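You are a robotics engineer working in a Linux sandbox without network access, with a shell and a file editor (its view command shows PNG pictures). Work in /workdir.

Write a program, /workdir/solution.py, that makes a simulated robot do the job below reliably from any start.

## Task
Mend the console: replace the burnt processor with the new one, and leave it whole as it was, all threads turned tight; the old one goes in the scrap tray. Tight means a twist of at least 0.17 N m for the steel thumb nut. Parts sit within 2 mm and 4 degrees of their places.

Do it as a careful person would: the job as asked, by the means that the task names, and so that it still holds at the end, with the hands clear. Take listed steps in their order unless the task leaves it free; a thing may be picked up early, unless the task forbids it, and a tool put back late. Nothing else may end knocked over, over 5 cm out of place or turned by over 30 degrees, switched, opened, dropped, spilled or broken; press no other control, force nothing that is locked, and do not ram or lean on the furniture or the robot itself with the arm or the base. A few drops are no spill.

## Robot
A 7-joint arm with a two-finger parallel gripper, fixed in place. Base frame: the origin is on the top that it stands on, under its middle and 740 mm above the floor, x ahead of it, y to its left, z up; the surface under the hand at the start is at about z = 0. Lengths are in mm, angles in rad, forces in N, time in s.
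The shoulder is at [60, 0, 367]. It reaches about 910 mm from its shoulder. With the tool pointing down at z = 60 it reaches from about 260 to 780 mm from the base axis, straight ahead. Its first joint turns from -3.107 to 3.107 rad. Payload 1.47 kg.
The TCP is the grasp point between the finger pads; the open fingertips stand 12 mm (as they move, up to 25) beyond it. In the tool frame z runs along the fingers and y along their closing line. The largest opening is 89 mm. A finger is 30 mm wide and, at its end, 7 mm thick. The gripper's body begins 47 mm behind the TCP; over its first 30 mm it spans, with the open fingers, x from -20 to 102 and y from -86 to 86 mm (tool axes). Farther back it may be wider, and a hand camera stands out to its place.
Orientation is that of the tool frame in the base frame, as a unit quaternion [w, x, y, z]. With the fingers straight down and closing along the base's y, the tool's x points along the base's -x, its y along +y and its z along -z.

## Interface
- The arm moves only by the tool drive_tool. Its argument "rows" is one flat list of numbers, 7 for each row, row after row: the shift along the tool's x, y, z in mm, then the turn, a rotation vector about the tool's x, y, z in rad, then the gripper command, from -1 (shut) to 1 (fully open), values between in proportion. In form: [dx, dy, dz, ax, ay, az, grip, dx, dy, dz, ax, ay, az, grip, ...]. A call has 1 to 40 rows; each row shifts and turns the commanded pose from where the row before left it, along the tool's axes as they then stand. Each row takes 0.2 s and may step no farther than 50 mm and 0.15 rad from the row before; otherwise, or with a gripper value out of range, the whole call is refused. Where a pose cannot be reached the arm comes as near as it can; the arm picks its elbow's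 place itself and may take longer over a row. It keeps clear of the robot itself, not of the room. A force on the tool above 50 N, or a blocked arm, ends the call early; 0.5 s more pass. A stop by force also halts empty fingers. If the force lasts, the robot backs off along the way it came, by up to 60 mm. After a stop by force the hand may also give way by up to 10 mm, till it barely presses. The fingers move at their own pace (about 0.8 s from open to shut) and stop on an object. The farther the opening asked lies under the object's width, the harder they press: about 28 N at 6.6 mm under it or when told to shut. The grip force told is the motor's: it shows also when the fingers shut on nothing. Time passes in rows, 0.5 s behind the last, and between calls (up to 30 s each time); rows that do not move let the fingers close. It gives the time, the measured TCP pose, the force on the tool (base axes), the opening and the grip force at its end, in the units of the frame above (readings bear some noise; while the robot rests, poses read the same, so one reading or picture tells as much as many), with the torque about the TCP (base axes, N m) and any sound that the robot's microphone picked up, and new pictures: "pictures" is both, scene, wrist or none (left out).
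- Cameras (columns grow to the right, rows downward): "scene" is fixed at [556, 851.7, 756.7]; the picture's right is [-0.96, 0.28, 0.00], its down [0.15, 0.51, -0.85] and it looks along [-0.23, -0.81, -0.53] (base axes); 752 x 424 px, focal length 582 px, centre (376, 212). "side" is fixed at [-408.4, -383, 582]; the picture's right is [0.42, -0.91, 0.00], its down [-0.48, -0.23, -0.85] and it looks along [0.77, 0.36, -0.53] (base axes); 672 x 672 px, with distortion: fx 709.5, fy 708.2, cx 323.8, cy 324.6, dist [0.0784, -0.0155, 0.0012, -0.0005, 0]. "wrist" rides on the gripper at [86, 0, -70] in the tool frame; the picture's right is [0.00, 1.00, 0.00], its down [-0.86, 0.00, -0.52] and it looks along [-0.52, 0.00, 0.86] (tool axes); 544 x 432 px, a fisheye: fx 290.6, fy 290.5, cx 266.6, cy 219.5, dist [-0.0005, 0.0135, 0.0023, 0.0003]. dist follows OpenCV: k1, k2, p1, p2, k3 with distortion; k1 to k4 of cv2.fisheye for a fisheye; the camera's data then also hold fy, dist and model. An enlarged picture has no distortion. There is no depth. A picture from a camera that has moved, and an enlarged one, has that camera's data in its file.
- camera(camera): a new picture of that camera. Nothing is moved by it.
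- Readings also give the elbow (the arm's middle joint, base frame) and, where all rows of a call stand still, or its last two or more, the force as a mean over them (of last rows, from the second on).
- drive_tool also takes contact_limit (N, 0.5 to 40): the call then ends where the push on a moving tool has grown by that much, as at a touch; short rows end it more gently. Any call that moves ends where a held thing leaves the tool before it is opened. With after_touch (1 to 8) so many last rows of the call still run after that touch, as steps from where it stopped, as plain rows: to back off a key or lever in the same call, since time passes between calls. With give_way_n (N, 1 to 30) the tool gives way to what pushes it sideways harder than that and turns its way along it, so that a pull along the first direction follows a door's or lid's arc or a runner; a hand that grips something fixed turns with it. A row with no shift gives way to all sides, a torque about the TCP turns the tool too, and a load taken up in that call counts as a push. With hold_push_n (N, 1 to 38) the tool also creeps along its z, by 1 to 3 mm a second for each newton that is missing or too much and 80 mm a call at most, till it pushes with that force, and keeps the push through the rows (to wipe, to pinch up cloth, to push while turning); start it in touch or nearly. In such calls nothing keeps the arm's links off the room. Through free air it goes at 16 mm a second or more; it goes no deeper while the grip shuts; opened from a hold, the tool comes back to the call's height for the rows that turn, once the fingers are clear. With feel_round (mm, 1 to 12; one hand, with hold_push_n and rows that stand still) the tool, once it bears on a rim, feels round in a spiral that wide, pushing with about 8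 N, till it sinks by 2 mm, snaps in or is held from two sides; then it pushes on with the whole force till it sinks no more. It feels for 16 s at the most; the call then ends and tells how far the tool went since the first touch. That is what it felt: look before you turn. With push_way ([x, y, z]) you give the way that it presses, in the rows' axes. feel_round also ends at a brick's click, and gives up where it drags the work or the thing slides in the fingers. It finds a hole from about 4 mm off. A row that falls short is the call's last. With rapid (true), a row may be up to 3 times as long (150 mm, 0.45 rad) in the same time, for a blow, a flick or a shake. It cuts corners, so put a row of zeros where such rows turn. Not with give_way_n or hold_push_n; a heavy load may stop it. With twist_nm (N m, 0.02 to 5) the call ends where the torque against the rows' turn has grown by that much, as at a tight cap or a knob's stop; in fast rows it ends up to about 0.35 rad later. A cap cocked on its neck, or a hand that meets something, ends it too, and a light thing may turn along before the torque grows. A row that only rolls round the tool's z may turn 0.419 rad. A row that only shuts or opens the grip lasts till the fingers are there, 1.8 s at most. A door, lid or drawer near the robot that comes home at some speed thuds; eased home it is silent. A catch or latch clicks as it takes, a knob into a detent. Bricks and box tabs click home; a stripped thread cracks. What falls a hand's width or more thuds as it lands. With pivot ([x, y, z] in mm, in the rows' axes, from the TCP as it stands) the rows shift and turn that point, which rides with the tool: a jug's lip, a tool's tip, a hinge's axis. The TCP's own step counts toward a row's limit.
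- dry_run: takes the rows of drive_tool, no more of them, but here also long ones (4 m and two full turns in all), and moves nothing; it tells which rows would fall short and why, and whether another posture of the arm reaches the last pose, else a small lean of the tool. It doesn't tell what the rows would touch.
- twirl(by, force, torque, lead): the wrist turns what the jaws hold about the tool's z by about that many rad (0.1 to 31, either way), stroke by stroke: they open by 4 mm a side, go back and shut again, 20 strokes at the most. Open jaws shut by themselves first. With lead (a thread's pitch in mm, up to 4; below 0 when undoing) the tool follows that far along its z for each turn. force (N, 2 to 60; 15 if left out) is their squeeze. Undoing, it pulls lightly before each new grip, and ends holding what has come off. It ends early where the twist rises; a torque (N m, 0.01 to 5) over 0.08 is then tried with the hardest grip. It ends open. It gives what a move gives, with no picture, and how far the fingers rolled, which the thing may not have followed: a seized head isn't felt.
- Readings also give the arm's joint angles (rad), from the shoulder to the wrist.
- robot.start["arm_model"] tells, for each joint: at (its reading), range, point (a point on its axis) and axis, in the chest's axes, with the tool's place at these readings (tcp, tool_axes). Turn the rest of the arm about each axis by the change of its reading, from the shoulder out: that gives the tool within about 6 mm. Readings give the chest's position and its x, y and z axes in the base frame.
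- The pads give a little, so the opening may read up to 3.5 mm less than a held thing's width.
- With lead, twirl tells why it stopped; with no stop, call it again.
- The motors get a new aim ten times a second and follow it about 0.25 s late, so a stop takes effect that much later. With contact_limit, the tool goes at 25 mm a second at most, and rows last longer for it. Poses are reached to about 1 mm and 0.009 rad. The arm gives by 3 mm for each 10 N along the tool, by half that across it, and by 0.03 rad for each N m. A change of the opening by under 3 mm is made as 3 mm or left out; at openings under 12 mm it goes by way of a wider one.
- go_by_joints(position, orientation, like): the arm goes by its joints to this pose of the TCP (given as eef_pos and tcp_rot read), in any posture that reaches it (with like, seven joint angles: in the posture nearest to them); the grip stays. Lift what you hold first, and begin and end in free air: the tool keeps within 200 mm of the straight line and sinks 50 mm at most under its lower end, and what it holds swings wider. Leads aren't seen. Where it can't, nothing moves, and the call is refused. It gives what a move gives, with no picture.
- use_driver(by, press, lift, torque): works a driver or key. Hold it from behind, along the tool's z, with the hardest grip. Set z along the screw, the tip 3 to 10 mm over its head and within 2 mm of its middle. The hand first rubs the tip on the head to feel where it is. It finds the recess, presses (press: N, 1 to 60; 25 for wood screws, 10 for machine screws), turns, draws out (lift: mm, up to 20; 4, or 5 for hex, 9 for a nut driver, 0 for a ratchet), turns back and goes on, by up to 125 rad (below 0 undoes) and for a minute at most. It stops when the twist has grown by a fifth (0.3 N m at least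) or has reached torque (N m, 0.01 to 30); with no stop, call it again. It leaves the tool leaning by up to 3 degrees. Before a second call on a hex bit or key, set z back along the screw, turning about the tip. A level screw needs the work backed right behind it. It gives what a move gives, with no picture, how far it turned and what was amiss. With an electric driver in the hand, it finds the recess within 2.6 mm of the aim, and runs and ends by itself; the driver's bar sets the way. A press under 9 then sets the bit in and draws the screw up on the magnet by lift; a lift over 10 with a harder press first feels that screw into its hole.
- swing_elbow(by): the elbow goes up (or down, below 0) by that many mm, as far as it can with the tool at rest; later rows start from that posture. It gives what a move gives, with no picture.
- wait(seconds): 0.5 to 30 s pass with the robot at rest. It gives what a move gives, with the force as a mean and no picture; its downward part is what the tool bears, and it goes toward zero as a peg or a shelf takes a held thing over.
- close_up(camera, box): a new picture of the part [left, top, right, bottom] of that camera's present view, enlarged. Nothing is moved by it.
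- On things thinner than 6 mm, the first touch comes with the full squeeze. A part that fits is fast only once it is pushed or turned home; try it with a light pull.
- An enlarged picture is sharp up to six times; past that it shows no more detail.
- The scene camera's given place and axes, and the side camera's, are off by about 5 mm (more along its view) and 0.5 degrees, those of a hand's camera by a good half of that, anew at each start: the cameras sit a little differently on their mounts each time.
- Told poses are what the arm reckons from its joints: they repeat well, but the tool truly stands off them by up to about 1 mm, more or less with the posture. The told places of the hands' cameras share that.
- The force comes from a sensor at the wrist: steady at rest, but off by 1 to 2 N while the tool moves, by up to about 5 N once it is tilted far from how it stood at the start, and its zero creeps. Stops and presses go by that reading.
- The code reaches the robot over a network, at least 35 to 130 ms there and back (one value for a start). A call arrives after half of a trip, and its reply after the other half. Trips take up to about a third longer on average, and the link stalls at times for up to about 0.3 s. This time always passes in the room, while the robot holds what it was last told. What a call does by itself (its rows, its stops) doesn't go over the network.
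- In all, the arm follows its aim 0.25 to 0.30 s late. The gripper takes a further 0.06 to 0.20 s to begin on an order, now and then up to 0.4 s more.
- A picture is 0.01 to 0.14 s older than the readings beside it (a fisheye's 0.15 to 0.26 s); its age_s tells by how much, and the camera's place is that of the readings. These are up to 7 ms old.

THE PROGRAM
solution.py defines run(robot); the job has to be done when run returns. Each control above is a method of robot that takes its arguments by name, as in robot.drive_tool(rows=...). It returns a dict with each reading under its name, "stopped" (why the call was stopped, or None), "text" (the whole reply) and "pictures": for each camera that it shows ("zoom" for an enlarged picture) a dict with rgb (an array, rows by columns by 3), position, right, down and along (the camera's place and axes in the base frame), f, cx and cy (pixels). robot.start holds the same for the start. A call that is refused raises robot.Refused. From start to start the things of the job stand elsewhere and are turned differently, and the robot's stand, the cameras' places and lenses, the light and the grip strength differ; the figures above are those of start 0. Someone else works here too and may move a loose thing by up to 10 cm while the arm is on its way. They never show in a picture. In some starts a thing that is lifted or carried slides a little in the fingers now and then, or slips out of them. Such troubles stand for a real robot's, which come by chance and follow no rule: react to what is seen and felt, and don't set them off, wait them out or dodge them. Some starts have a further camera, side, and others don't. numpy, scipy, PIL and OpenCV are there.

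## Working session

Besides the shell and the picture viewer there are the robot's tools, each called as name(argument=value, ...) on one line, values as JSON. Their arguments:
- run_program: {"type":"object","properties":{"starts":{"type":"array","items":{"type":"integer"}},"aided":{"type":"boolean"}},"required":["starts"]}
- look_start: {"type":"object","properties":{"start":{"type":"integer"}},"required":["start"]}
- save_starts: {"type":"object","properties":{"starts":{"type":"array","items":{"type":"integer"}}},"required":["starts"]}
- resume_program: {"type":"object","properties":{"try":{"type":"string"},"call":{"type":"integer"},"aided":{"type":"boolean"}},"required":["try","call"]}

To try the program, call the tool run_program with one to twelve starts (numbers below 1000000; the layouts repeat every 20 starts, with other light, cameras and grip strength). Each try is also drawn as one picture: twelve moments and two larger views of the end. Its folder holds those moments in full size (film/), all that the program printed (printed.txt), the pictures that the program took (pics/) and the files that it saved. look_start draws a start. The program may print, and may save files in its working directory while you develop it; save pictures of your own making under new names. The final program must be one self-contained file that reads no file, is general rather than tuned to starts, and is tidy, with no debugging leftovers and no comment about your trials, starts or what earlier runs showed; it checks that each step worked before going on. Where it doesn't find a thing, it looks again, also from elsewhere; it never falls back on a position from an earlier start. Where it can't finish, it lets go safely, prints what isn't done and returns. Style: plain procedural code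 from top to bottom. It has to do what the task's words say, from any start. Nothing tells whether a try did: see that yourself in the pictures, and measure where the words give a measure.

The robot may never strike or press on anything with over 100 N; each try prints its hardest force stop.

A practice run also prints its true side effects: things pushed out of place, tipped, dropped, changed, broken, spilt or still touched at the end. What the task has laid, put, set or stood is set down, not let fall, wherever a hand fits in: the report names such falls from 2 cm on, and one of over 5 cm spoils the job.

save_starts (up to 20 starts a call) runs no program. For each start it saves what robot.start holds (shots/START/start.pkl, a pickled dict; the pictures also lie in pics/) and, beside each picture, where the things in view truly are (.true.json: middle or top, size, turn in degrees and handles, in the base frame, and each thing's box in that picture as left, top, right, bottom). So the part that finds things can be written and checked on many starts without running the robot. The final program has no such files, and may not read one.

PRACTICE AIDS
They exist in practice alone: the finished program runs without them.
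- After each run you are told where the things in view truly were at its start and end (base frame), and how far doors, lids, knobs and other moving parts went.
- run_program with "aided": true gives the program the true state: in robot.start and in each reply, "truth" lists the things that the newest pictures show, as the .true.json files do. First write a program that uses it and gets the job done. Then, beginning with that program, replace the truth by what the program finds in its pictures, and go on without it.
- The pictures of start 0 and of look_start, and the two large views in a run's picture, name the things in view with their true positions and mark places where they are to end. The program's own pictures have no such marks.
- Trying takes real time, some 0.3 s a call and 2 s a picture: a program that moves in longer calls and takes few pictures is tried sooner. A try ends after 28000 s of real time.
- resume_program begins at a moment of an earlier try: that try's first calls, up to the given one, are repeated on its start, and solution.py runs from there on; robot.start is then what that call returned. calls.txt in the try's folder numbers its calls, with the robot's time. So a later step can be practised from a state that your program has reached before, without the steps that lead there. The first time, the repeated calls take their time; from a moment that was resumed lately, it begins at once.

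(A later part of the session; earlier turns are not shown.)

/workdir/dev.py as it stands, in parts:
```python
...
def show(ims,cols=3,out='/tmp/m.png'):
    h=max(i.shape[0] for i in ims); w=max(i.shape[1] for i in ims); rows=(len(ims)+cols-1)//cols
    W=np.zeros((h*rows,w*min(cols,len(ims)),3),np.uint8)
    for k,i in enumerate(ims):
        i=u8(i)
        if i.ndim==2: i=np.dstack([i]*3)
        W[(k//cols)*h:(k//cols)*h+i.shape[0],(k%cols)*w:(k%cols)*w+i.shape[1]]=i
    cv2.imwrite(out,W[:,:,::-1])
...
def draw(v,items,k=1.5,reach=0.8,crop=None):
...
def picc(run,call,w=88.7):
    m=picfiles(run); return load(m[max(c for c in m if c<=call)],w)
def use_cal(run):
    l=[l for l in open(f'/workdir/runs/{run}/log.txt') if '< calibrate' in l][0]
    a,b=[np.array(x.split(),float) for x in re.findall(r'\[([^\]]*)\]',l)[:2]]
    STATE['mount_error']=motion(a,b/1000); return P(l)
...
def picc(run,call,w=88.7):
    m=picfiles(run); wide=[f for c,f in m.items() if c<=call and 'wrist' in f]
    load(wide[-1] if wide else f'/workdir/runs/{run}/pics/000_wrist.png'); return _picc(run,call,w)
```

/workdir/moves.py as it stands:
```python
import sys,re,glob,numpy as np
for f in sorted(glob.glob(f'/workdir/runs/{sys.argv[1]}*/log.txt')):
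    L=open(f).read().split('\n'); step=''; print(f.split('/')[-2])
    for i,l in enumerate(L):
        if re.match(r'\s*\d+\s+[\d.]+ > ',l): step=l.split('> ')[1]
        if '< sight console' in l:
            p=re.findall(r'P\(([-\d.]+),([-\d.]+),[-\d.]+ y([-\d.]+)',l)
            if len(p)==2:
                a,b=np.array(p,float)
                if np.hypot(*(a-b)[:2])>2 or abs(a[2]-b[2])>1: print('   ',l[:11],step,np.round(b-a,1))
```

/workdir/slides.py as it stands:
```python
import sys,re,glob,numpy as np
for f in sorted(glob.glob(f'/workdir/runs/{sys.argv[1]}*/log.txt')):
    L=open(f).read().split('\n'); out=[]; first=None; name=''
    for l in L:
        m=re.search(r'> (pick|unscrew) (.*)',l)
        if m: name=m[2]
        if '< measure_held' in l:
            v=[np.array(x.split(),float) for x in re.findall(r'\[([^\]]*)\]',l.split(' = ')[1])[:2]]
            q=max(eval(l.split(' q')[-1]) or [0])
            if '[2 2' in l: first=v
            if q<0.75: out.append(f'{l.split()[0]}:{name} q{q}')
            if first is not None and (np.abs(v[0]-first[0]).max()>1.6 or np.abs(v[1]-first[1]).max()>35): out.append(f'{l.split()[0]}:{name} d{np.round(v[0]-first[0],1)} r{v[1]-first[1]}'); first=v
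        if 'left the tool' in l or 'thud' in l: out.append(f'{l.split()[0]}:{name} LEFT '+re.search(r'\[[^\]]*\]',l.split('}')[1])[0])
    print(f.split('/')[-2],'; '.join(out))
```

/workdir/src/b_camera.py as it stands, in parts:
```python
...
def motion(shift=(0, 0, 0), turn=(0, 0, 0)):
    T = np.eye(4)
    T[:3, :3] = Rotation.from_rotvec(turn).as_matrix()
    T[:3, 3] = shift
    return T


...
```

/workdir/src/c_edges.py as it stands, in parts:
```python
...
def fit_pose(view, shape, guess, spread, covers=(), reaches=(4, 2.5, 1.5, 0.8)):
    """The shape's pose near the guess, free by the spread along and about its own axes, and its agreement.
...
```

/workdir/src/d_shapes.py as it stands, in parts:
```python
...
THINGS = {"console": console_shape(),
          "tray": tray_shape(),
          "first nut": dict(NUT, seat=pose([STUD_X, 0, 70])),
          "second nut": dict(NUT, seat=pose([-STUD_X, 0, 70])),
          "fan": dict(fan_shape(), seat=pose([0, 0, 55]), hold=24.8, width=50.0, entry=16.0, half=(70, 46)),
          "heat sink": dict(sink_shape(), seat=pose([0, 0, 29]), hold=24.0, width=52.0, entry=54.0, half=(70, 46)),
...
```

run_program(starts=[23,31,33,38,39,28,26,29,37,20], aided=true)

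```text
start 23: the program ran to its end; ended at 1248 s after 805 calls; force stops 0; side effects: none; picture: runs/014_start23/film.png
truly, at the start (base frame, mm): new processor middle [416.0, 122.0, 15.0], turned -135.0 degrees; heat sink middle [356.0, -102.0, 47.0], turned -135.0 degrees; cooling fan middle [356.0, -102.0, 62.0], turned -135.0 degrees; steel thumb nut middle [396.0, -62.0, 76.0], turned -135.0 degrees; steel thumb nut middle [317.0, -141.0, 76.0], turned -135.0 degrees; burnt processor middle [356.0, -102.0, 24.0], turned -135.0 degrees; scrap tray top [226.0, -249.0, 4.0], turned 17.0 degrees; red patch lead middle [585.0, 219.0, 3.0]; open console middle [366.0, -112.0, 42.0], turned -135.0 degrees; red plug middle [650.0, 129.0, 6.0], turned 45.0 degrees
truly, at the end (base frame, mm): new processor middle [355.0, -100.0, 24.0], turned -135.0 degrees; heat sink middle [355.0, -101.0, 47.0], turned -135.0 degrees; cooling fan middle [355.0, -101.0, 62.0], turned -135.0 degrees; steel thumb nut middle [395.0, -61.0, 77.0], turned -81.0 degrees; steel thumb nut middle [315.0, -140.0, 76.0], turned 127.0 degrees; burnt processor middle [227.0, -251.0, 9.0], turned -163.0 degrees; scrap tray top [226.0, -250.0, 4.0], turned 17.0 degrees; scrap tray middle [226.0, -250.0, 11.0], turned -163.0 degrees; memory card middle [132.0, -388.0, 37.0], turned -135.0 degrees; sound card middle [100.0, -420.0, 37.0], turned -135.0 degrees; open console middle [365.0, -110.0, 42.0], turned -135.0 degrees; processor card middle [68.0, -452.0, 37.0], turned -135.0 degrees; leaflet middle [522.0, -288.0, 133.0], turned -134.0 degrees; video card middle [-17.0, -353.0, 37.0], turned -135.0 degrees
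The console is mended, and the burnt processor is in the scrap tray.
t 1248.1 calls 805

start 31: the program ran to its end; ended at 1202 s after 813 calls; force stops 0; side effects: none; picture: runs/014_start31/film.png
truly, at the start (base frame, mm): new processor middle [416.0, 122.0, 15.0], turned -135.0 degrees; heat sink middle [356.0, -102.0, 47.0], turned -135.0 degrees; cooling fan middle [356.0, -102.0, 62.0], turned -135.0 degrees; steel thumb nut middle [396.0, -62.0, 76.0], turned -135.0 degrees; steel thumb nut middle [317.0, -141.0, 76.0], turned -135.0 degrees; burnt processor middle [356.0, -102.0, 24.0], turned -135.0 degrees; scrap tray top [245.0, -278.0, 4.0], turned 54.0 degrees; open console middle [366.0, -112.0, 42.0], turned -135.0 degrees; red plug middle [650.0, 129.0, 6.0], turned 45.0 degrees; red patch lead middle [585.0, 219.0, 3.0]; red plug middle [674.0, 153.0, 6.0], turned 45.0 degrees; leaflet middle [534.0, -251.0, 133.0], turned -135.0 degrees; blue plug middle [699.0, 179.0, 6.0], turned 45.0 degrees; blue patch lead middle [634.0, 268.0, 3.0]; blue plug middle [723.0, 203.0, 6.0], turned 45.0 degrees
truly, at the end (base frame, mm): new processor middle [356.0, -101.0, 24.0], turned -135.0 degrees; heat sink middle [355.0, -102.0, 47.0], turned -135.0 degrees; cooling fan middle [356.0, -102.0, 62.0], turned -135.0 degrees; steel thumb nut middle [395.0, -62.0, 76.0], turned -145.0 degrees; steel thumb nut middle [316.0, -141.0, 76.0], turned -71.0 degrees; burnt processor middle [248.0, -279.0, 9.0], turned 143.0 degrees; scrap tray top [246.0, -278.0, 4.0], turned 54.0 degrees; scrap tray middle [246.0, -278.0, 11.0], turned -126.0 degrees; memory card middle [132.0, -388.0, 37.0], turned -135.0 degrees; sound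 card middle [100.0, -420.0, 37.0], turned -135.0 degrees; open console middle [365.0, -111.0, 42.0], turned -135.0 degrees; leaflet middle [534.0, -251.0, 133.0], turned -135.0 degrees; processor card middle [68.0, -452.0, 37.0], turned -135.0 degrees; video card middle [-17.0, -353.0, 37.0], turned -135.0 degrees
The console is mended, and the burnt processor is in the scrap tray.
t 1201.9 calls 813

start 33: the program ran to its end; ended at 1360 s after 831 calls; force stops 0; side effects: none; picture: runs/014_start33/film.png
truly, at the start (base frame, mm): new processor middle [380.0, 157.0, 15.0], turned -135.0 degrees; heat sink middle [321.0, -66.0, 47.0], turned -135.0 degrees; cooling fan middle [321.0, -66.0, 62.0], turned -135.0 degrees; steel thumb nut middle [361.0, -27.0, 76.0], turned -135.0 degrees; steel thumb nut middle [281.0, -106.0, 76.0], turned -135.0 degrees; scrap tray top [181.0, -285.0, 4.0], turned 18.0 degrees; leaflet middle [506.0, -234.0, 133.0], turned -137.0 degrees; open console middle [331.0, -76.0, 42.0], turned -135.0 degrees; scrap tray middle [181.0, -285.0, 11.0], turned -162.0 degrees; memory card middle [97.0, -353.0, 37.0], turned -135.0 degrees; sound card middle [65.0, -385.0, 37.0], turned -135.0 degrees; processor card middle [33.0, -417.0, 37.0], turned -135.0 degrees
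truly, at the end (base frame, mm): new processor middle [312.0, -69.0, 24.0], turned -137.0 degrees; heat sink middle [312.0, -69.0, 47.0], turned -137.0 degrees; cooling fan middle [312.0, -69.0, 62.0], turned -137.0 degrees; steel thumb nut middle [352.0, -31.0, 76.0], turned -36.0 degrees; steel thumb nut middle [271.0, -107.0, 76.0], turned -12.0 degrees; burnt processor middle [180.0, -287.0, 9.0], turned 107.0 degrees; scrap tray top [181.0, -285.0, 4.0], turned 18.0 degrees; memory card middle [97.0, -353.0, 37.0], turned -135.0 degrees; scrap tray middle [181.0, -285.0, 11.0], turned -162.0 degrees; sound card middle [65.0, -385.0, 37.0], turned -135.0 degrees; processor card middle [33.0, -417.0, 37.0], turned -135.0 degrees; video card middle [-52.0, -318.0, 37.0], turned -135.0 degrees; open console middle [321.0, -79.0, 42.0], turned -137.0 degrees; leaflet middle [506.0, -234.0, 133.0], turned -137.0 degrees
The console is mended, and the burnt processor is in the scrap tray.
t 1359.7 calls 831

start 38: the program ran to its end; ended at 1295 s after 828 calls; force stops 0; side effects: none; picture: runs/014_start38/film.png
truly, at the start (base frame, mm): new processor middle [158.0, 280.0, 15.0], turned -90.0 degrees; heat sink middle [274.0, 80.0, 47.0], turned -90.0 degrees; cooling fan middle [274.0, 80.0, 62.0], turned -90.0 degrees; steel thumb nut middle [274.0, 136.0, 76.0], turned -90.0 degrees; steel thumb nut middle [274.0, 24.0, 76.0], turned -90.0 degrees; scrap tray top [318.0, -165.0, 4.0], turned 86.0 degrees; leaflet middle [524.0, 117.0, 133.0], turned -90.0 degrees; open console middle [288.0, 80.0, 42.0], turned -90.0 degrees; scrap tray middle [318.0, -165.0, 11.0], turned -94.0 degrees
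truly, at the end (base frame, mm): heat sink middle [272.0, 77.0, 47.0], turned -90.0 degrees; cooling fan middle [271.0, 77.0, 62.0], turned -90.0 degrees; steel thumb nut middle [271.0, 133.0, 76.0], turned 173.0 degrees; steel thumb nut middle [271.0, 21.0, 76.0], turned 83.0 degrees; burnt processor middle [318.0, -164.0, 9.0], turned 176.0 degrees; scrap tray top [318.0, -164.0, 4.0], turned 86.0 degrees; memory card middle [318.0, -281.0, 37.0], turned -90.0 degrees; scrap tray middle [318.0, -164.0, 11.0], turned -94.0 degrees; sound card middle [318.0, -326.0, 37.0], turned -90.0 degrees; processor card middle [318.0, -371.0, 37.0], turned -90.0 degrees; video card middle [188.0, -361.0, 37.0], turned -90.0 degrees; open console middle [285.0, 77.0, 42.0], turned -90.0 degrees; leaflet middle [524.0, 117.0, 133.0], turned -90.0 degrees
The console is mended, and the burnt processor is in the scrap tray.
t 1295.2 calls 828

start 39: the program ran to its end; ended at 1283 s after 854 calls; force stops 0; side effects: none; picture: runs/014_start39/film.png
truly, at the start (base frame, mm): new processor middle [380.0, 157.0, 15.0], turned -135.0 degrees; heat sink middle [321.0, -67.0, 47.0], turned -135.0 degrees; cooling fan middle [321.0, -67.0, 62.0], turned -135.0 degrees; steel thumb nut middle [361.0, -27.0, 76.0], turned -135.0 degrees; steel thumb nut middle [281.0, -106.0, 76.0], turned -135.0 degrees; scrap tray top [234.0, -296.0, 4.0], turned 51.0 degrees; red plug middle [615.0, 165.0, 6.0], turned 45.0 degrees; red patch lead middle [549.0, 254.0, 3.0]; red plug middle [639.0, 189.0, 6.0], turned 45.0 degrees; open console middle [331.0, -76.0, 42.0], turned -135.0 degrees; blue plug middle [664.0, 214.0, 6.0], turned 45.0 degrees; blue patch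 lead middle [598.0, 303.0, 3.0]; leaflet middle [545.0, -207.0, 133.0], turned -135.0 degrees; blue plug middle [688.0, 238.0, 6.0], turned 45.0 degrees
truly, at the end (base frame, mm): new processor middle [318.0, -65.0, 24.0], turned -135.0 degrees; heat sink middle [318.0, -65.0, 47.0], turned -136.0 degrees; cooling fan middle [318.0, -65.0, 62.0], turned -135.0 degrees; steel thumb nut middle [357.0, -25.0, 76.0], turned 157.0 degrees; steel thumb nut middle [278.0, -104.0, 76.0], turned -139.0 degrees; burnt processor middle [232.0, -297.0, 9.0], turned 140.0 degrees; scrap tray top [233.0, -296.0, 4.0], turned 51.0 degrees; scrap tray middle [233.0, -296.0, 11.0], turned -129.0 degrees; memory card middle [97.0, -353.0, 37.0], turned -135.0 degrees; sound card middle [65.0, -385.0, 37.0], turned -135.0 degrees; processor card middle [33.0, -417.0, 37.0], turned -135.0 degrees; open console middle [327.0, -75.0, 42.0], turned -135.0 degrees; video card middle [-52.0, -318.0, 37.0], turned -135.0 degrees; leaflet middle [545.0, -207.0, 133.0], turned -135.0 degrees
The console is mended, and the burnt processor is in the scrap tray.
t 1283.1 calls 854

start 28: the program ran to its end; ended at 1284 s after 857 calls; force stops 0; side effects: none; picture: runs/014_start28/film.png
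truly, at the start (base frame, mm): new processor middle [310.0, 86.0, 15.0], turned -135.0 degrees; heat sink middle [250.0, -137.0, 47.0], turned -135.0 degrees; cooling fan middle [250.0, -137.0, 62.0], turned -135.0 degrees; steel thumb nut middle [290.0, -98.0, 76.0], turned -135.0 degrees; steel thumb nut middle [211.0, -177.0, 76.0], turned -135.0 degrees; scrap tray top [99.0, -274.0, 4.0], turned 17.0 degrees; leaflet middle [445.0, -283.0, 133.0], turned -136.0 degrees; open console middle [260.0, -147.0, 42.0], turned -135.0 degrees
truly, at the end (base frame, mm): new processor middle [244.0, -134.0, 24.0], turned -133.0 degrees; heat sink middle [244.0, -135.0, 47.0], turned -133.0 degrees; cooling fan middle [244.0, -134.0, 62.0], turned -133.0 degrees; steel thumb nut middle [282.0, -93.0, 76.0], turned 123.0 degrees; steel thumb nut middle [205.0, -175.0, 76.0], turned 32.0 degrees; burnt processor middle [98.0, -274.0, 9.0], turned 107.0 degrees; scrap tray top [99.0, -274.0, 4.0], turned 17.0 degrees; scrap tray middle [99.0, -274.0, 11.0], turned -163.0 degrees; memory card middle [26.0, -424.0, 37.0], turned -135.0 degrees; sound card middle [-6.0, -456.0, 37.0], turned -135.0 degrees; open console middle [254.0, -144.0, 42.0], turned -133.0 degrees; video card middle [-123.0, -388.0, 37.0], turned -135.0 degrees; processor card middle [-38.0, -487.0, 37.0], turned -135.0 degrees; leaflet middle [445.0, -283.0, 133.0], turned -136.0 degrees
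The console is mended, and the burnt processor is in the scrap tray.
t 1284.2 calls 857

start 26: the program ran to its end; ended at 1372 s after 896 calls; force stops 0; side effects: none; picture: runs/014_start26/film.png
truly, at the start (base frame, mm): new processor middle [734.0, 440.0, 15.0], turned -135.0 degrees; heat sink middle [675.0, 216.0, 47.0], turned -135.0 degrees; cooling fan middle [675.0, 216.0, 62.0], turned -135.0 degrees; steel thumb nut middle [714.0, 256.0, 76.0], turned -135.0 degrees; steel thumb nut middle [635.0, 177.0, 76.0], turned -135.0 degrees; scrap tray top [453.0, 108.0, 4.0], turned 49.0 degrees; memory card middle [450.0, -70.0, 37.0], turned -135.0 degrees; scrap tray middle [453.0, 108.0, 11.0], turned -131.0 degrees; sound card middle [418.0, -102.0, 37.0], turned -135.0 degrees; video card middle [302.0, -35.0, 37.0], turned -135.0 degrees; processor card middle [387.0, -134.0, 37.0], turned -135.0 degrees; leaflet middle [773.0, 9.0, 133.0], turned -133.0 degrees; open console middle [685.0, 206.0, 42.0], turned -135.0 degrees
truly, at the end (base frame, mm): new processor middle [669.0, 216.0, 24.0], turned -133.0 degrees; heat sink middle [669.0, 217.0, 47.0], turned -133.0 degrees; cooling fan middle [669.0, 217.0, 62.0], turned -133.0 degrees; steel thumb nut middle [707.0, 257.0, 76.0], turned -63.0 degrees; steel thumb nut middle [631.0, 175.0, 76.0], turned -15.0 degrees; burnt processor middle [454.0, 108.0, 9.0], turned -130.0 degrees; scrap tray top [453.0, 108.0, 4.0], turned 49.0 degrees; scrap tray middle [453.0, 108.0, 11.0], turned -131.0 degrees; memory card middle [450.0, -70.0, 37.0], turned -135.0 degrees; video card middle [302.0, -35.0, 37.0], turned -135.0 degrees; sound card middle [418.0, -102.0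, 37.0], turned -135.0 degrees; processor card middle [387.0, -134.0, 37.0], turned -135.0 degrees; open console middle [679.0, 207.0, 42.0], turned -133.0 degrees; leaflet middle [773.0, 9.0, 133.0], turned -133.0 degrees
The console is mended, and the burnt processor is in the scrap tray.
t 1371.6 calls 896

start 29: the program ran to its end; ended at 1260 s after 852 calls; force stops 0; side effects: none; picture: runs/014_start29/film.png
truly, at the start (base frame, mm): new processor middle [734.0, 440.0, 15.0], turned -135.0 degrees; heat sink middle [675.0, 216.0, 47.0], turned -135.0 degrees; cooling fan middle [675.0, 216.0, 62.0], turned -135.0 degrees; steel thumb nut middle [714.0, 256.0, 76.0], turned -135.0 degrees; steel thumb nut middle [635.0, 177.0, 76.0], turned -135.0 degrees; scrap tray top [465.0, 107.0, 4.0], turned 58.0 degrees; memory card middle [450.0, -70.0, 37.0], turned -135.0 degrees; sound card middle [418.0, -102.0, 37.0], turned -135.0 degrees; processor card middle [387.0, -134.0, 37.0], turned -135.0 degrees; video card middle [302.0, -35.0, 37.0], turned -135.0 degrees; scrap tray middle [465.0, 107.0, 11.0], turned -122.0 degrees; leaflet middle [401.0, -415.0, 133.0], turned -135.0 degrees
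truly, at the end (base frame, mm): new processor middle [675.0, 216.0, 24.0], turned -135.0 degrees; heat sink middle [675.0, 216.0, 47.0], turned -135.0 degrees; cooling fan middle [675.0, 216.0, 62.0], turned -135.0 degrees; steel thumb nut middle [714.0, 256.0, 76.0], turned 31.0 degrees; steel thumb nut middle [635.0, 177.0, 76.0], turned -66.0 degrees; burnt processor middle [467.0, 105.0, 9.0], turned -122.0 degrees; scrap tray top [467.0, 107.0, 4.0], turned 58.0 degrees; scrap tray middle [467.0, 107.0, 11.0], turned -122.0 degrees; memory card middle [450.0, -70.0, 37.0], turned -135.0 degrees; sound card middle [418.0, -102.0, 37.0], turned -135.0 degrees; video card middle [302.0, -35.0, 37.0], turned -135.0 degrees; processor card middle [387.0, -134.0, 37.0], turned -135.0 degrees; open console middle [684.0, 206.0, 42.0], turned -135.0 degrees; leaflet middle [865.0, 67.0, 133.0], turned -134.0 degrees
The console is mended, and the burnt processor is in the scrap tray.
t 1259.9 calls 852

start 37: the program ran to its end; ended at 1392 s after 824 calls; force stops 0; side effects: none; picture: runs/014_start37/film.png
truly, at the start (base frame, mm): new processor middle [451.0, 157.0, 15.0], turned -135.0 degrees; heat sink middle [392.0, -67.0, 47.0], turned -135.0 degrees; cooling fan middle [392.0, -67.0, 62.0], turned -135.0 degrees; steel thumb nut middle [431.0, -27.0, 76.0], turned -135.0 degrees; steel thumb nut middle [352.0, -106.0, 76.0], turned -135.0 degrees; scrap tray top [197.0, -147.0, 4.0], turned 51.0 degrees; red patch lead middle [620.0, 254.0, 3.0]; blue patch lead middle [669.0, 303.0, 3.0]; red plug middle [685.0, 165.0, 6.0], turned 45.0 degrees; red plug middle [709.0, 189.0, 6.0], turned 45.0 degrees; blue plug middle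 [735.0, 214.0, 6.0], turned 45.0 degrees; blue plug middle [759.0, 238.0, 6.0], turned 45.0 degrees; yellow plug middle [679.0, 459.0, 6.0], turned -45.0 degrees; yellow plug middle [703.0, 435.0, 6.0], turned -45.0 degrees
truly, at the end (base frame, mm): new processor middle [391.0, -67.0, 24.0], turned -135.0 degrees; heat sink middle [391.0, -67.0, 47.0], turned -135.0 degrees; cooling fan middle [391.0, -67.0, 62.0], turned -134.0 degrees; steel thumb nut middle [431.0, -27.0, 76.0], turned -174.0 degrees; steel thumb nut middle [352.0, -107.0, 76.0], turned -36.0 degrees; burnt processor middle [196.0, -150.0, 9.0], turned 143.0 degrees; scrap tray top [196.0, -148.0, 4.0], turned 51.0 degrees; scrap tray middle [196.0, -148.0, 11.0], turned -129.0 degrees; memory card middle [167.0, -353.0, 37.0], turned -135.0 degrees; sound card middle [136.0, -385.0, 37.0], turned -135.0 degrees; video card middle [19.0, -318.0, 37.0], turned -135.0 degrees; open console middle [401.0, -77.0, 42.0], turned -135.0 degrees; processor card middle [104.0, -417.0, 37.0], turned -135.0 degrees; leaflet middle [538.0, -264.0, 133.0], turned -138.0 degrees
The console is mended, and the burnt processor is in the scrap tray.
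t 1392.3 calls 824

start 20: the program ran to its end; ended at 1295 s after 823 calls; force stops 0; side effects: none; picture: runs/014_start20/film.png
truly, at the start (base frame, mm): new processor middle [380.0, 86.0, 15.0], turned -135.0 degrees; heat sink middle [321.0, -137.0, 47.0], turned -135.0 degrees; cooling fan middle [321.0, -137.0, 62.0], turned -135.0 degrees; steel thumb nut middle [361.0, -98.0, 76.0], turned -135.0 degrees; steel thumb nut middle [281.0, -177.0, 76.0], turned -135.0 degrees; scrap tray top [137.0, -309.0, 4.0], turned 47.0 degrees; memory card middle [97.0, -424.0, 37.0], turned -135.0 degrees; sound card middle [65.0, -456.0, 37.0], turned -135.0 degrees; processor card middle [33.0, -487.0, 37.0], turned -135.0 degrees; scrap tray middle [137.0, -309.0, 11.0], turned -133.0 degrees; video card middle [-52.0, -388.0, 37.0], turned -135.0 degrees; leaflet middle [489.0, -317.0, 133.0], turned -133.0 degrees; open console middle [331.0, -147.0, 42.0], turned -135.0 degrees; leaflet middle [47.0, -768.0, 133.0], turned -135.0 degrees
truly, at the end (base frame, mm): new processor middle [314.0, -131.0, 24.0], turned -136.0 degrees; heat sink middle [314.0, -131.0, 47.0], turned -136.0 degrees; cooling fan middle [314.0, -132.0, 62.0], turned -137.0 degrees; steel thumb nut middle [354.0, -93.0, 76.0], turned -9.0 degrees; steel thumb nut middle [273.0, -170.0, 76.0], turned -29.0 degrees; burnt processor middle [137.0, -309.0, 9.0], turned 137.0 degrees; scrap tray top [137.0, -309.0, 4.0], turned 47.0 degrees; scrap tray middle [137.0, -309.0, 11.0], turned -133.0 degrees; memory card middle [97.0, -424.0, 37.0], turned -135.0 degrees; sound card middle [65.0, -456.0, 37.0], turned -135.0 degrees; video card middle [-52.0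, -388.0, 37.0], turned -135.0 degrees; processor card middle [33.0, -487.0, 37.0], turned -135.0 degrees; open console middle [323.0, -141.0, 42.0], turned -137.0 degrees; leaflet middle [489.0, -317.0, 133.0], turned -133.0 degrees; guide comb middle [-175.0, -532.0, 18.0], turned -135.0 degrees
The console is mended, and the burnt processor is in the scrap tray.
t 1294.7 calls 823
```

```bash
cd /workdir; python3 moves.py 014; python3 slides.py 014; for s in 23 31 33 38 39 28 26 29 37 20; do echo "$s: j3 $(grep -o 'j3 [-0-9.]*' runs/014_start$s/log.txt | awk '{a=$2<0?-$2:$2; if(a>m)m=a}END{print m}') lowNone $(grep -c 'low_way.*None' runs/014_start$s/log.txt) feel $(grep -c feel_round runs/014_start$s/log.txt) picks $(grep -c '> pick' runs/014_start$s/log.txt) twirls $(grep -c '! twirl' runs/014_start$s/log.txt) turn $(grep -c '> turn_nut' runs/014_start$s/log.txt) search $(grep -c '> search' runs/014_start$s/log.txt)"; done
```

```text
014_start20
     661 1014.8 put_on second nut [-3.7  2.4 -1.8]
014_start23
014_start26
     136  212.5 take_off first nut [-2.   0.3  1. ]
014_start28
     527  786.0 put_on first nut [-5.3  1.1  2.5]
014_start29
014_start31
014_start33
     436  741.6 put_on heat sink [-3.9 -2.  -1.4]
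     681 1100.0 put_on second nut [-2.   0.7 -0.6]
014_start37
014_start38
014_start39
014_start20 431:heat sink q0.71; 431:heat sink d[ 1.2 -1.8 -0.2] r[-1.  3.  0.]; 436:heat sink q0.68; 663:second nut q0.42; 668:second nut q0.41
014_start23 626:second nut d[ 0.   0.1 -2.3] r[ 1. -1.  0.]
014_start26 
014_start28 282:fan d[-0.2 -0.3  7.1] r[12. 23.  1.]; 511:first nut d[-0.6  0.4  1.7] r[ 0. -1.  0.]; 529:first nut q0.36; 534:first nut q0.23; 689:second nut d[ 1.8  1.  -3.2] r[-1.  1.  0.]
014_start29 
014_start31 
014_start33 438:heat sink d[ 1.2 -0.   3.1] r[-1.  7.  0.]; 443:heat sink d[-1.7 -0.1  0.9] r[  6. -11.   3.]
014_start37 
014_start38 333:heat sink q0.6; 333:heat sink d[ 2.2 -0.2  0.4] r[2. 3. 0.]; 445:heat sink q0.58; 445:heat sink d[-2.   0.  -0.6] r[-1. -1.  1.]; 450:heat sink q0.55; 530:first nut d[ 1.9  0.2 -2. ] r[0. 2. 0.]
014_start39 
23: j3 0.7 lowNone 0 feel 1 picks 10 twirls 7 turn 4 search 0
31: j3 0.8 lowNone 0 feel 0 picks 10 twirls 6 turn 4 search 0
33: j3 0.7 lowNone 0 feel 3 picks 10 twirls 3 turn 4 search 0
38: j3 0.5 lowNone 0 feel 0 picks 10 twirls 5 turn 4 search 0
39: j3 0.9 lowNone 0 feel 0 picks 11 twirls 5 turn 5 search 0
28: j3 2.6 lowNone 0 feel 1 picks 11 twirls 5 turn 4 search 0
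26: j3 0.2 lowNone 0 feel 3 picks 12 twirls 4 turn 5 search 0
29: j3 0.5 lowNone 0 feel 1 picks 11 twirls 5 turn 4 search 0
37: j3 1.4 lowNone 0 feel 1 picks 10 twirls 5 turn 4 search 0
20: j3 2.6 lowNone 0 feel 1 picks 10 twirls 5 turn 4 search 0
```

View /workdir/runs/014_start33/film.png

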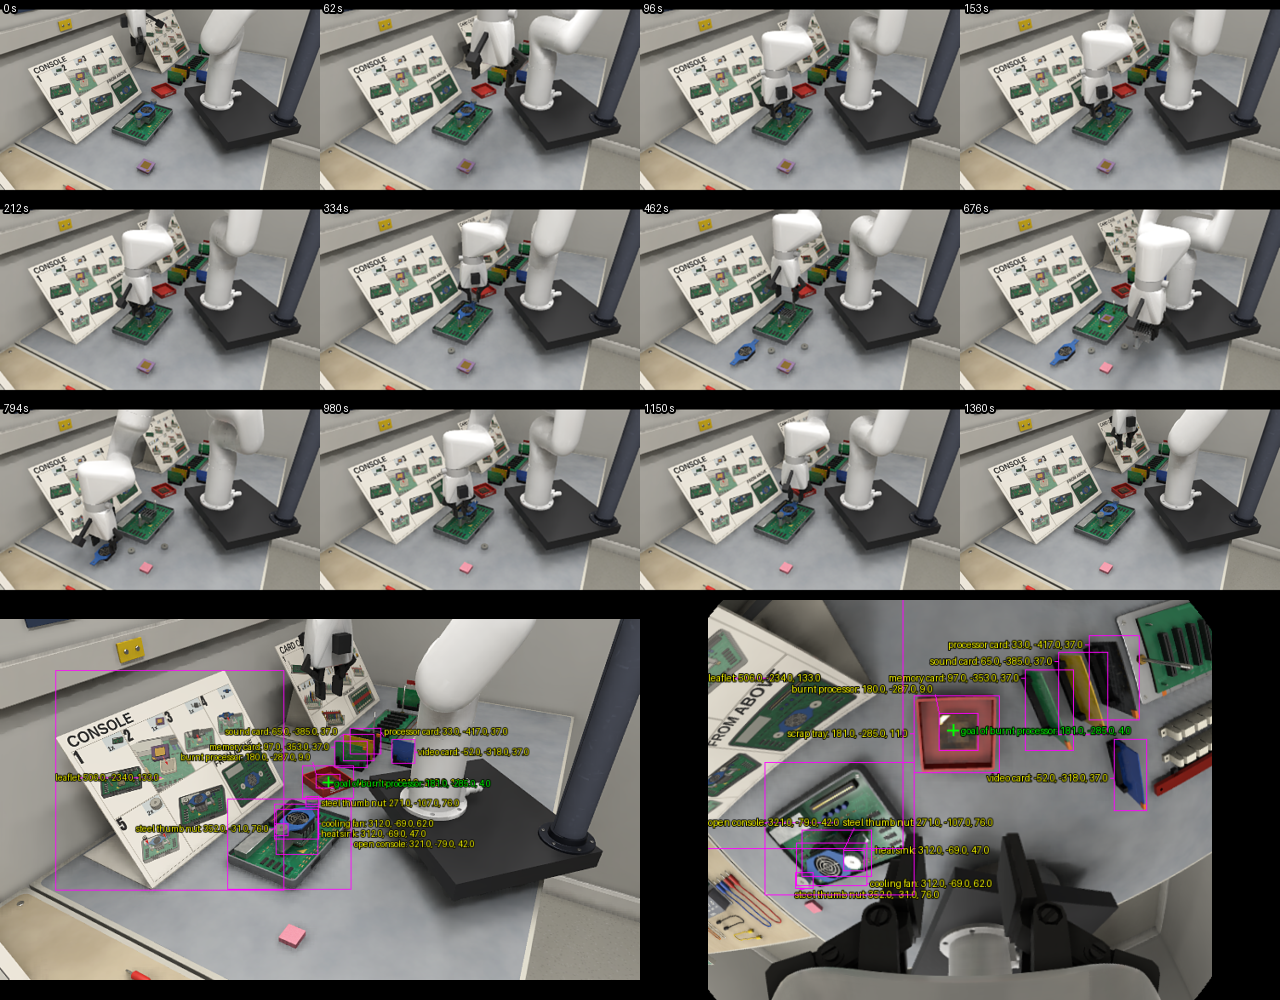

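```bash
cd /workdir && grep "reach_for" runs/014_start28/log.txt | cut -c1-130; awk '$1>=500 && $1<=545' runs/014_start28/log.txt | cut -c1-200; echo; awk '$1>=420 && $1<=460' runs/014_start33/log.txt | cut -c1-200
```

```text
  39   71.0 ..< reach_for first nut 2 = P(291.0,-97.4,70.0 y44.7 t0.0) H(291.0,-97.4,97.6 h44.7 l0.0) j3 -0.6
 131  201.0 ..< reach_for first nut = P(290.6,-97.1,74.4 y44.8 t0.1) H(290.4,-96.9,100.2 h45.0 l-0.2) j3 -0.3
 158  244.6 ..< reach_for second nut 2 = P(211.3,-177.0,69.9 y44.9 t0.0) H(210.8,-177.3,97.9 h45.0 l0.1) j3 -0.8
 247  367.9 ..< reach_for second nut = P(211.0,-176.6,74.5 y44.8 t0.0) H(211.1,-176.7,100.5 h44.6 l-0.1) j3 -0.7
 274  410.6 ..< reach_for fan = P(250.7,-136.7,55.3 y45.1 t0.1) H(251.3,-137.3,79.5 h45.2 l0.0) j3 -0.6
 305  458.0 ..< reach_for heat sink = P(250.7,-136.7,29.4 y45.1 t0.2) H(250.4,-136.3,53.8 h45.3 l0.1) j3 0.1
 336  512.7 ..< reach_for burnt processor = P(250.6,-136.6,19.8 y44.7 t0.3) H(249.8,-137.1,40.8 h45.0 l0.2) j3 -0.0
 368  563.1 ..< reach_for new processor = P(310.4,86.6,10.0 y44.6 t0.0) H(310.2,87.0,30.2 h44.9 l0.0) j3 -0.6
 406  620.8 ..< reach_for heat sink = P(250.9,160.1,-0.0 y44.5 t0.0) H(250.4,160.3,24.1 h44.5 l-0.0) j3 -0.7
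 450  682.0 ..< reach_for fan = P(402.8,8.7,0.0 y44.5 t0.0) H(403.0,8.1,25.5 h44.6 l-0.2) j3 -0.3
 496  741.4 ..< reach_for first nut = P(131.1,-391.9,-0.0 y44.7 t0.0) H(130.7,-392.9,25.5 h-15.2 l0.3) j3 -2.5
 564  828.3 .< reach_for first nut 2 = P(283.8,-93.7,74.9 y47.2 t0.0) H(284.0,-93.9,102.6 h47.2 l0.2) j3 -1.2
 639  940.2 .< reach_for first nut 2 = P(283.5,-93.3,70.3 y47.3 t0.0) H(283.3,-93.5,98.0 h47.3 l0.1) j3 -0.6
 649  957.4 ..< reach_for second nut = P(-19.7,-257.4,-0.0 y29.6 t0.0) H(-19.7,-257.8,26.5 h-12.7 l0.1) j3 -2.6
 674  990.6 ..< reach_for second nut = P(-66.9,-291.7,-0.0 y47.3 t0.0) H(-67.8,-291.6,26.3 h-42.7 l-0.5) j3 -0.4
 718 1042.0 ..< reach_for second nut 2 = P(206.9,-176.2,74.7 y47.1 t0.0) H(206.8,-176.5,102.9 h47.3 l0.3) j3 -0.8
 797 1161.0 ..< reach_for second nut 2 = P(206.5,-175.2,70.2 y46.7 t0.0) H(206.5,-175.1,98.1 h46.5 l0.0) j3 -0.8
 820 1215.1 ..< reach_for first nut 2 = P(283.2,-93.0,70.3 y46.7 t0.0) H(283.6,-92.7,98.3 h46.5 l-0.1) j3 -0.5
 843 1254.6 ..< reach_for second nut 2 = P(206.3,-175.2,69.7 y46.7 t0.0) H(205.8,-175.2,98.4 h46.9 l-0.0) j3 -0.8
 500  744.9 ...< lower -10.00 6 = -0.20 H(131.1,-392.2,35.5 h-15.2 l0.3) F[0.1, 0.4, -0.6] [334.42 -60.03 0.00]
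 501  749.7 ...< lower -104.50 6 = 0.50 H(131.6,-392.3,140.5 h-15.2 l0.3) F[0.4, 0.4, -0.5] [334.27 44.97 0.00]
 501  749.7 ..< lift first nut P(131.1,-391.9,-0.0 y44.7 t0.0) = True 
 501  749.7 .< pick first nut = True 
 501  749.7 .> put_on_seat first nut
 504  754.1 ..< sight console P(250.7,-136.9,-0.2 y44.7 t0.0) = P(250.7,-136.5,-0.0 y44.7 t0.1) q[0.86]
 506  755.3 ..< measure_held  = True [-1.00e-02 -2.20e-01  2.64e+01] [   -3.    -7. -1046.] w23.9 q[0.87]
 509  758.0 ..< sight console P(250.7,-136.5,-0.0 y44.7 t0.0) = P(250.9,-136.1,-0.1 y44.7 t0.1) q[0.83]
 511  759.2 ..< measure_held  = True [-0.72 -0.03 27.41] [   -4.    -9. -1046.] w23.9 q[0.2, 0.74, 0.78, 0.22, 0.19, 0.17]
 520  768.8 ..< line_up H(291.3,-96.3,113.3 h44.7 l0.0) = None err [-0.7   0.67 -0.13] [-2.  4. -3.]
 521  770.3 ...! drive_tool {'contact_limit': 4} [291.1, -96.0, 107.9] w23.9 F[0.2, 0.4, -0.4] j[-1.2 -0.7] stopped in row 5: the force on the tool changed by as much as was asked; the commanded pose 
 521  770.3 ..< lower 18.87 4 = 13.57 H(291.1,-96.0,107.9 h44.7 l0.1) F[0.2, 0.4, -0.4] [0.27 10.57 0.01]
 522  778.4 ..! drive_tool {'hold_push_n': 8, 'feel_round': 2} [285.5, -92.1, 82.1] w23.6 F[0.3, 0.7, -0.7] j[-1.5 -1. ] the tool went since the first touch: [-6.0, 4.0, -25.6] | stopped in row 4: it 
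 523  780.5 ..< lower -12.22 4 = -0.92 H(285.6,-92.7,93.4 h44.5 l-0.3) F[0.2, 0.5, -0.6] [6.94 -3.92 0.01]
 524  783.0 ..< lower -46.60 6 = 1.00 H(285.8,-92.2,141.0 h44.6 l-0.4) F[0.3, 0.5, -0.6] [7.08 43.68 0.01]
 527  786.0 ..< sight console P(250.9,-136.1,-0.1 y44.7 t0.0) = P(245.6,-135.0,-0.2 y47.2 t0.1) q[0.79, 0.19, 0.26, 0.21, 0.17, 0.19]
 529  788.2 ..< measure_held  = True [-0.72 -0.03 27.41] [   -4.    -9. -1046.] w23.6 q[0.2, 0.3, 0.17, 0.36, 0.32, 0.32]
 532  791.8 ..< sight console P(245.6,-135.0,-0.2 y47.2 t0.0) = P(245.6,-134.7,0.0 y47.2 t0.1) q[0.81]
 534  793.0 ..< measure_held  = True [-0.72 -0.03 27.41] [   -4.    -9. -1046.] w23.6 q[0.15, 0.19, 0.16, 0.19, 0.1, 0.23]
 540  799.7 ..< line_up H(284.2,-93.0,113.4 h47.2 l0.0) = None err [-0.08 -0.16  0.56] [ 3. -1. -1.]
 541  802.3 ..< lower 19.56 4 = -0.34 H(285.2,-93.0,94.1 h47.2 l0.2) F[0.3, 0.7, -0.5] [1.06 -3.34 0.01]
 543  806.0 ..< lower -46.00 6 = 0.00 H(284.6,-93.6,140.0 h47.2 l0.3) F[0.2, 0.4, -0.6] 
 543  806.0 .< put_on_seat first nut = True 

 421  686.1 ..< sight console P(318.4,-67.8,0.1 y44.3 t0.0) = P(318.4,-68.0,0.0 y44.3 t0.0) q[0.89]
 423  687.5 ..< measure_held  = True [ 0.23  0.32 23.21] [ 5. -1. 14.] w52.0 q[0.91]
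 427  692.1 ..< line_up H(317.9,-67.8,109.2 h45.1 l0.0) = None err [-0.03  0.32 -1.02] [ 7.  1. -2.]
 428  698.2 ...! drive_tool {'contact_limit': 4} [318.7, -67.5, 58.4] w52.0 F[0.1, 0.1, -0.4] j[-0.1 -1.3] stopped in row 27: the force on the tool changed by as much as was asked; the commanded pose 
 428  698.2 ..< lower 58.98 4 = 9.18 H(318.7,-67.5,58.4 h45.0 l0.3) F[0.1, 0.1, -0.4] [0.89 6.18 0.01]
 429  715.5 ..! drive_tool {'hold_push_n': 8, 'feel_round': 2} [317.0, -69.5, 57.6] w52.0 F[-0.3, -6.0, 9.8] j[-0.  -1.4] the tool went since the first touch: [-1.6, -2.1, -0.5]
 430  716.6 ...! drive_tool {'contact_limit': 4} [317.1, -69.1, 57.5] w52.0 F[0.5, 0.0, 1.4] j[-0.  -1.4] stopped in row 2: the force on the tool changed by as much as was asked; the commanded pose no
 430  716.6 ..< lower 8.39 4 = 8.29 H(317.1,-69.1,57.5 h45.8 l0.6) F[0.5, 0.0, 1.4] [1.36 5.29 0.01]
 431  733.7 ..! drive_tool {'hold_push_n': 8, 'feel_round': 4} [314.1, -69.9, 56.6] w52.0 F[-0.4, 3.5, 12.1] j[-0.  -1.3] the tool went since the first touch: [-3.0, -0.8, -1.0]
 432  734.9 ...! drive_tool {'contact_limit': 4} [314.1, -70.0, 56.5] w52.0 F[0.8, 2.8, 1.8] j[-0.  -1.3] stopped in row 2: the force on the tool changed by as much as was asked; the commanded pose no
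 432  734.9 ..< lower 7.38 4 = 7.28 H(314.1,-70.0,56.5 h43.1 l0.3) F[0.8, 2.8, 1.8] [4.33 4.28 0.04]
 433  739.0 ..< lower -83.50 6 = 0.00 H(313.2,-71.3,140.0 h42.5 l0.4) F[0.3, 0.1, -0.3] [5.75 87.78 0.05]
 436  741.6 ..< sight console P(318.4,-68.0,0.0 y44.3 t0.0) = P(314.5,-70.0,0.1 y42.9 t0.0) q[0.28, 0.91, 0.91, 0.33, 0.23, 0.52]
 438  744.3 ..< measure_held  = True [ 1.32  0.31 26.3 ] [ 1.  4. 13.] w52.0 q[0.34, 0.47, 0.95, 0.45, 0.24, 0.25]
 441  748.4 ..< sight console P(314.5,-70.0,0.1 y42.9 t0.0) = P(314.7,-70.2,-0.0 y42.9 t0.0) q[0.91]
 443  749.9 ..< measure_held  = True [-0.34  0.24 27.23] [ 7. -7. 16.] w52.0 q[0.35, 0.37, 0.86, 0.33, 0.3, 0.27]
 452  760.7 ..< line_up H(314.5,-69.8,113.2 h43.8 l0.4) = None err [0.36 0.43 0.28] [-0.  0. -0.]
 453  767.8 ...! drive_tool {'contact_limit': 4} [314.9, -69.9, 56.4] w52.0 F[0.1, 0.4, 0.3] j[-0.  -1.4] stopped in row 31: the force on the tool changed by as much as was asked; the commanded pose n
 453  767.8 ..< lower 60.28 4 = 3.18 H(314.9,-69.9,56.4 h43.7 l0.4) F[0.1, 0.4, 0.3] [0.40 0.18 0.00]
 455  773.2 ..< lower -83.60 6 = 0.20 H(314.4,-70.2,140.2 h43.8 l0.4) F[0.5, 0.2, 0.3] 
 455  773.2 .< put_on_seat heat sink = True 
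 458  775.8 ...< sight console P(314.7,-70.2,-0.0 y42.9 t0.0) = P(314.6,-70.1,0.0 y42.9 t0.1) q[0.91]
 460  777.2 ...< sight_on_seat heat sink = P(315.5,-70.2,29.6 y42.9 t0.3) q[0.98, 0.98, 0.74] T[316.0, -69.0, 48.0]y-136.0t0
 460  777.2 ..< locate heat sink = P(315.5,-70.2,29.6 y42.9 t0.3) q[0.98, 0.98, 0.74] T[316.0, -69.0, 48.0]y-136.0t0
 460  777.2 .< sits_right heat sink = True 
 460  777.2 < put_on heat sink = None 
 460  777.2 > put_on fan
 460  777.2 .> pick fan
```

```bash
cd /workdir && grep "measure_held" runs/014_start38/log.txt | cut -c1-150 | sed -n 7,22p; cat > /tmp/a.py <<'EOF'
exec(open('/workdir/dev.py').read())
ims=[]
for run,c,name,w,z in (('014_start38',333,'heat sink',52,24),('014_start38',445,'heat sink',52,24),('014_start20',431,'heat sink',52,24),('014_start28',511,'first nut',24,26.4),('014_start28',529,'first nut',24,26.4),('014_start20',663,'first nut',24,26.4)):
    use_cal(run); v=picc(run,c,w); sh=THINGS[name]
    T=v['tool']@motion([0,0,z],[np.pi,0,0])
    T,q=fit_pose(v,sh,T,(1,1,3,.03,.03,.02)); print(run,c,q,np.round((np.linalg.inv(v['tool'])@T)[:3,3],1))
    im=draw(v,[(sh,T)],1); ims.append(cv2.resize(im,(520,520)))
show(ims,3)
EOF
python3 /tmp/a.py
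```

```text
 297  453.4 ...< measure_held  = True [-0.06  0.2  25.06] [-7. -2.  2.] w50.2 q[0.99]
 302  459.9 ...< measure_held  = True [-0.13  0.08 24.97] [ -6. -13.   2.] w50.2 q[0.99]
 328  501.9 ...< measure_held [2 2 0.20] = True [-0.39  0.13 23.57] [-2.  1.  0.] w52.1 q[0.98]
 333  514.1 ...< measure_held  = True [ 1.77 -0.08 23.93] [0. 4. 0.] w52.1 q[0.25, 0.42, 0.6, 0.53, 0.14, 0.15]
 363  564.8 ...< measure_held [2 2 0.20] = True [ 0.   -0.05 20.88] [ 3.  1. -1.] w43.7 q[0.93]
 368  573.7 ...< measure_held  = True [ 1.47  1.46 21.05] [ 0.  7. -3.] w43.7 q[0.31, 0.89, 0.47, 0.38, 0.21, 0.29]
 372  579.6 ...< measure_held  = True [ 1.56  1.29 20.79] [ 3.  4. -2.] w43.7 q[0.0, 0.81, 0.55, 0.44, 0.42, 0.0]
 397  623.6 ...< measure_held [2 2 0.20] = True [ 0.24  0.29 21.8 ] [-8.  5. -6.] w44.1 q[0.98]
 404  635.2 ..< measure_held  = True [ 0.18  0.22 21.43] [-9.  1. -5.] w44.1 q[0.98]
 409  639.3 ..< measure_held  = True [ 0.16  0.16 21.37] [-6. -0. -3.] w44.1 q[0.99]
 437  681.2 ...< measure_held [2 2 0.20] = True [-0.08  0.13 23.42] [ 3. -1.  2.] w52.1 q[0.96]
 445  700.4 ..< measure_held  = True [-2.1   0.13 22.84] [ 2. -2.  3.] w52.1 q[0.16, 0.58, 0.54, 0.48, 0.2, 0.18]
 450  705.6 ..< measure_held  = True [-2.01  0.2  22.8 ] [ 1. -2.  2.] w52.1 q[0.17, 0.51, 0.55, 0.48, 0.19, 0.19]
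 481  755.9 ...< measure_held [2 2 0.20] = True [-0.25  0.21 24.79] [-2.  3.  2.] w50.2 q[0.96]
 488  769.4 ..< measure_held  = True [-0.37  0.26 24.76] [-5.  3.  1.] w50.2 q[0.95]
 493  774.2 ..< measure_held  = True [-0.24  0.24 24.86] [-2.  3.  1.] w50.2 q[0.97]
014_start38 333 0.9736842105263158 [ 0.7  0.2 23.7]
014_start38 445 0.36 [ 0.1  0.2 24.7]
014_start20 431 0.851528384279476 [ 0.   0.2 22.5]
014_start28 511 0.7532467532467533 [ 0.   0.2 25.2]
014_start28 529 0.2727272727272727 [ 0.   0.3 27.8]
014_start20 663 0.25316455696202533 [ 0.1  0.3 26.7]
```

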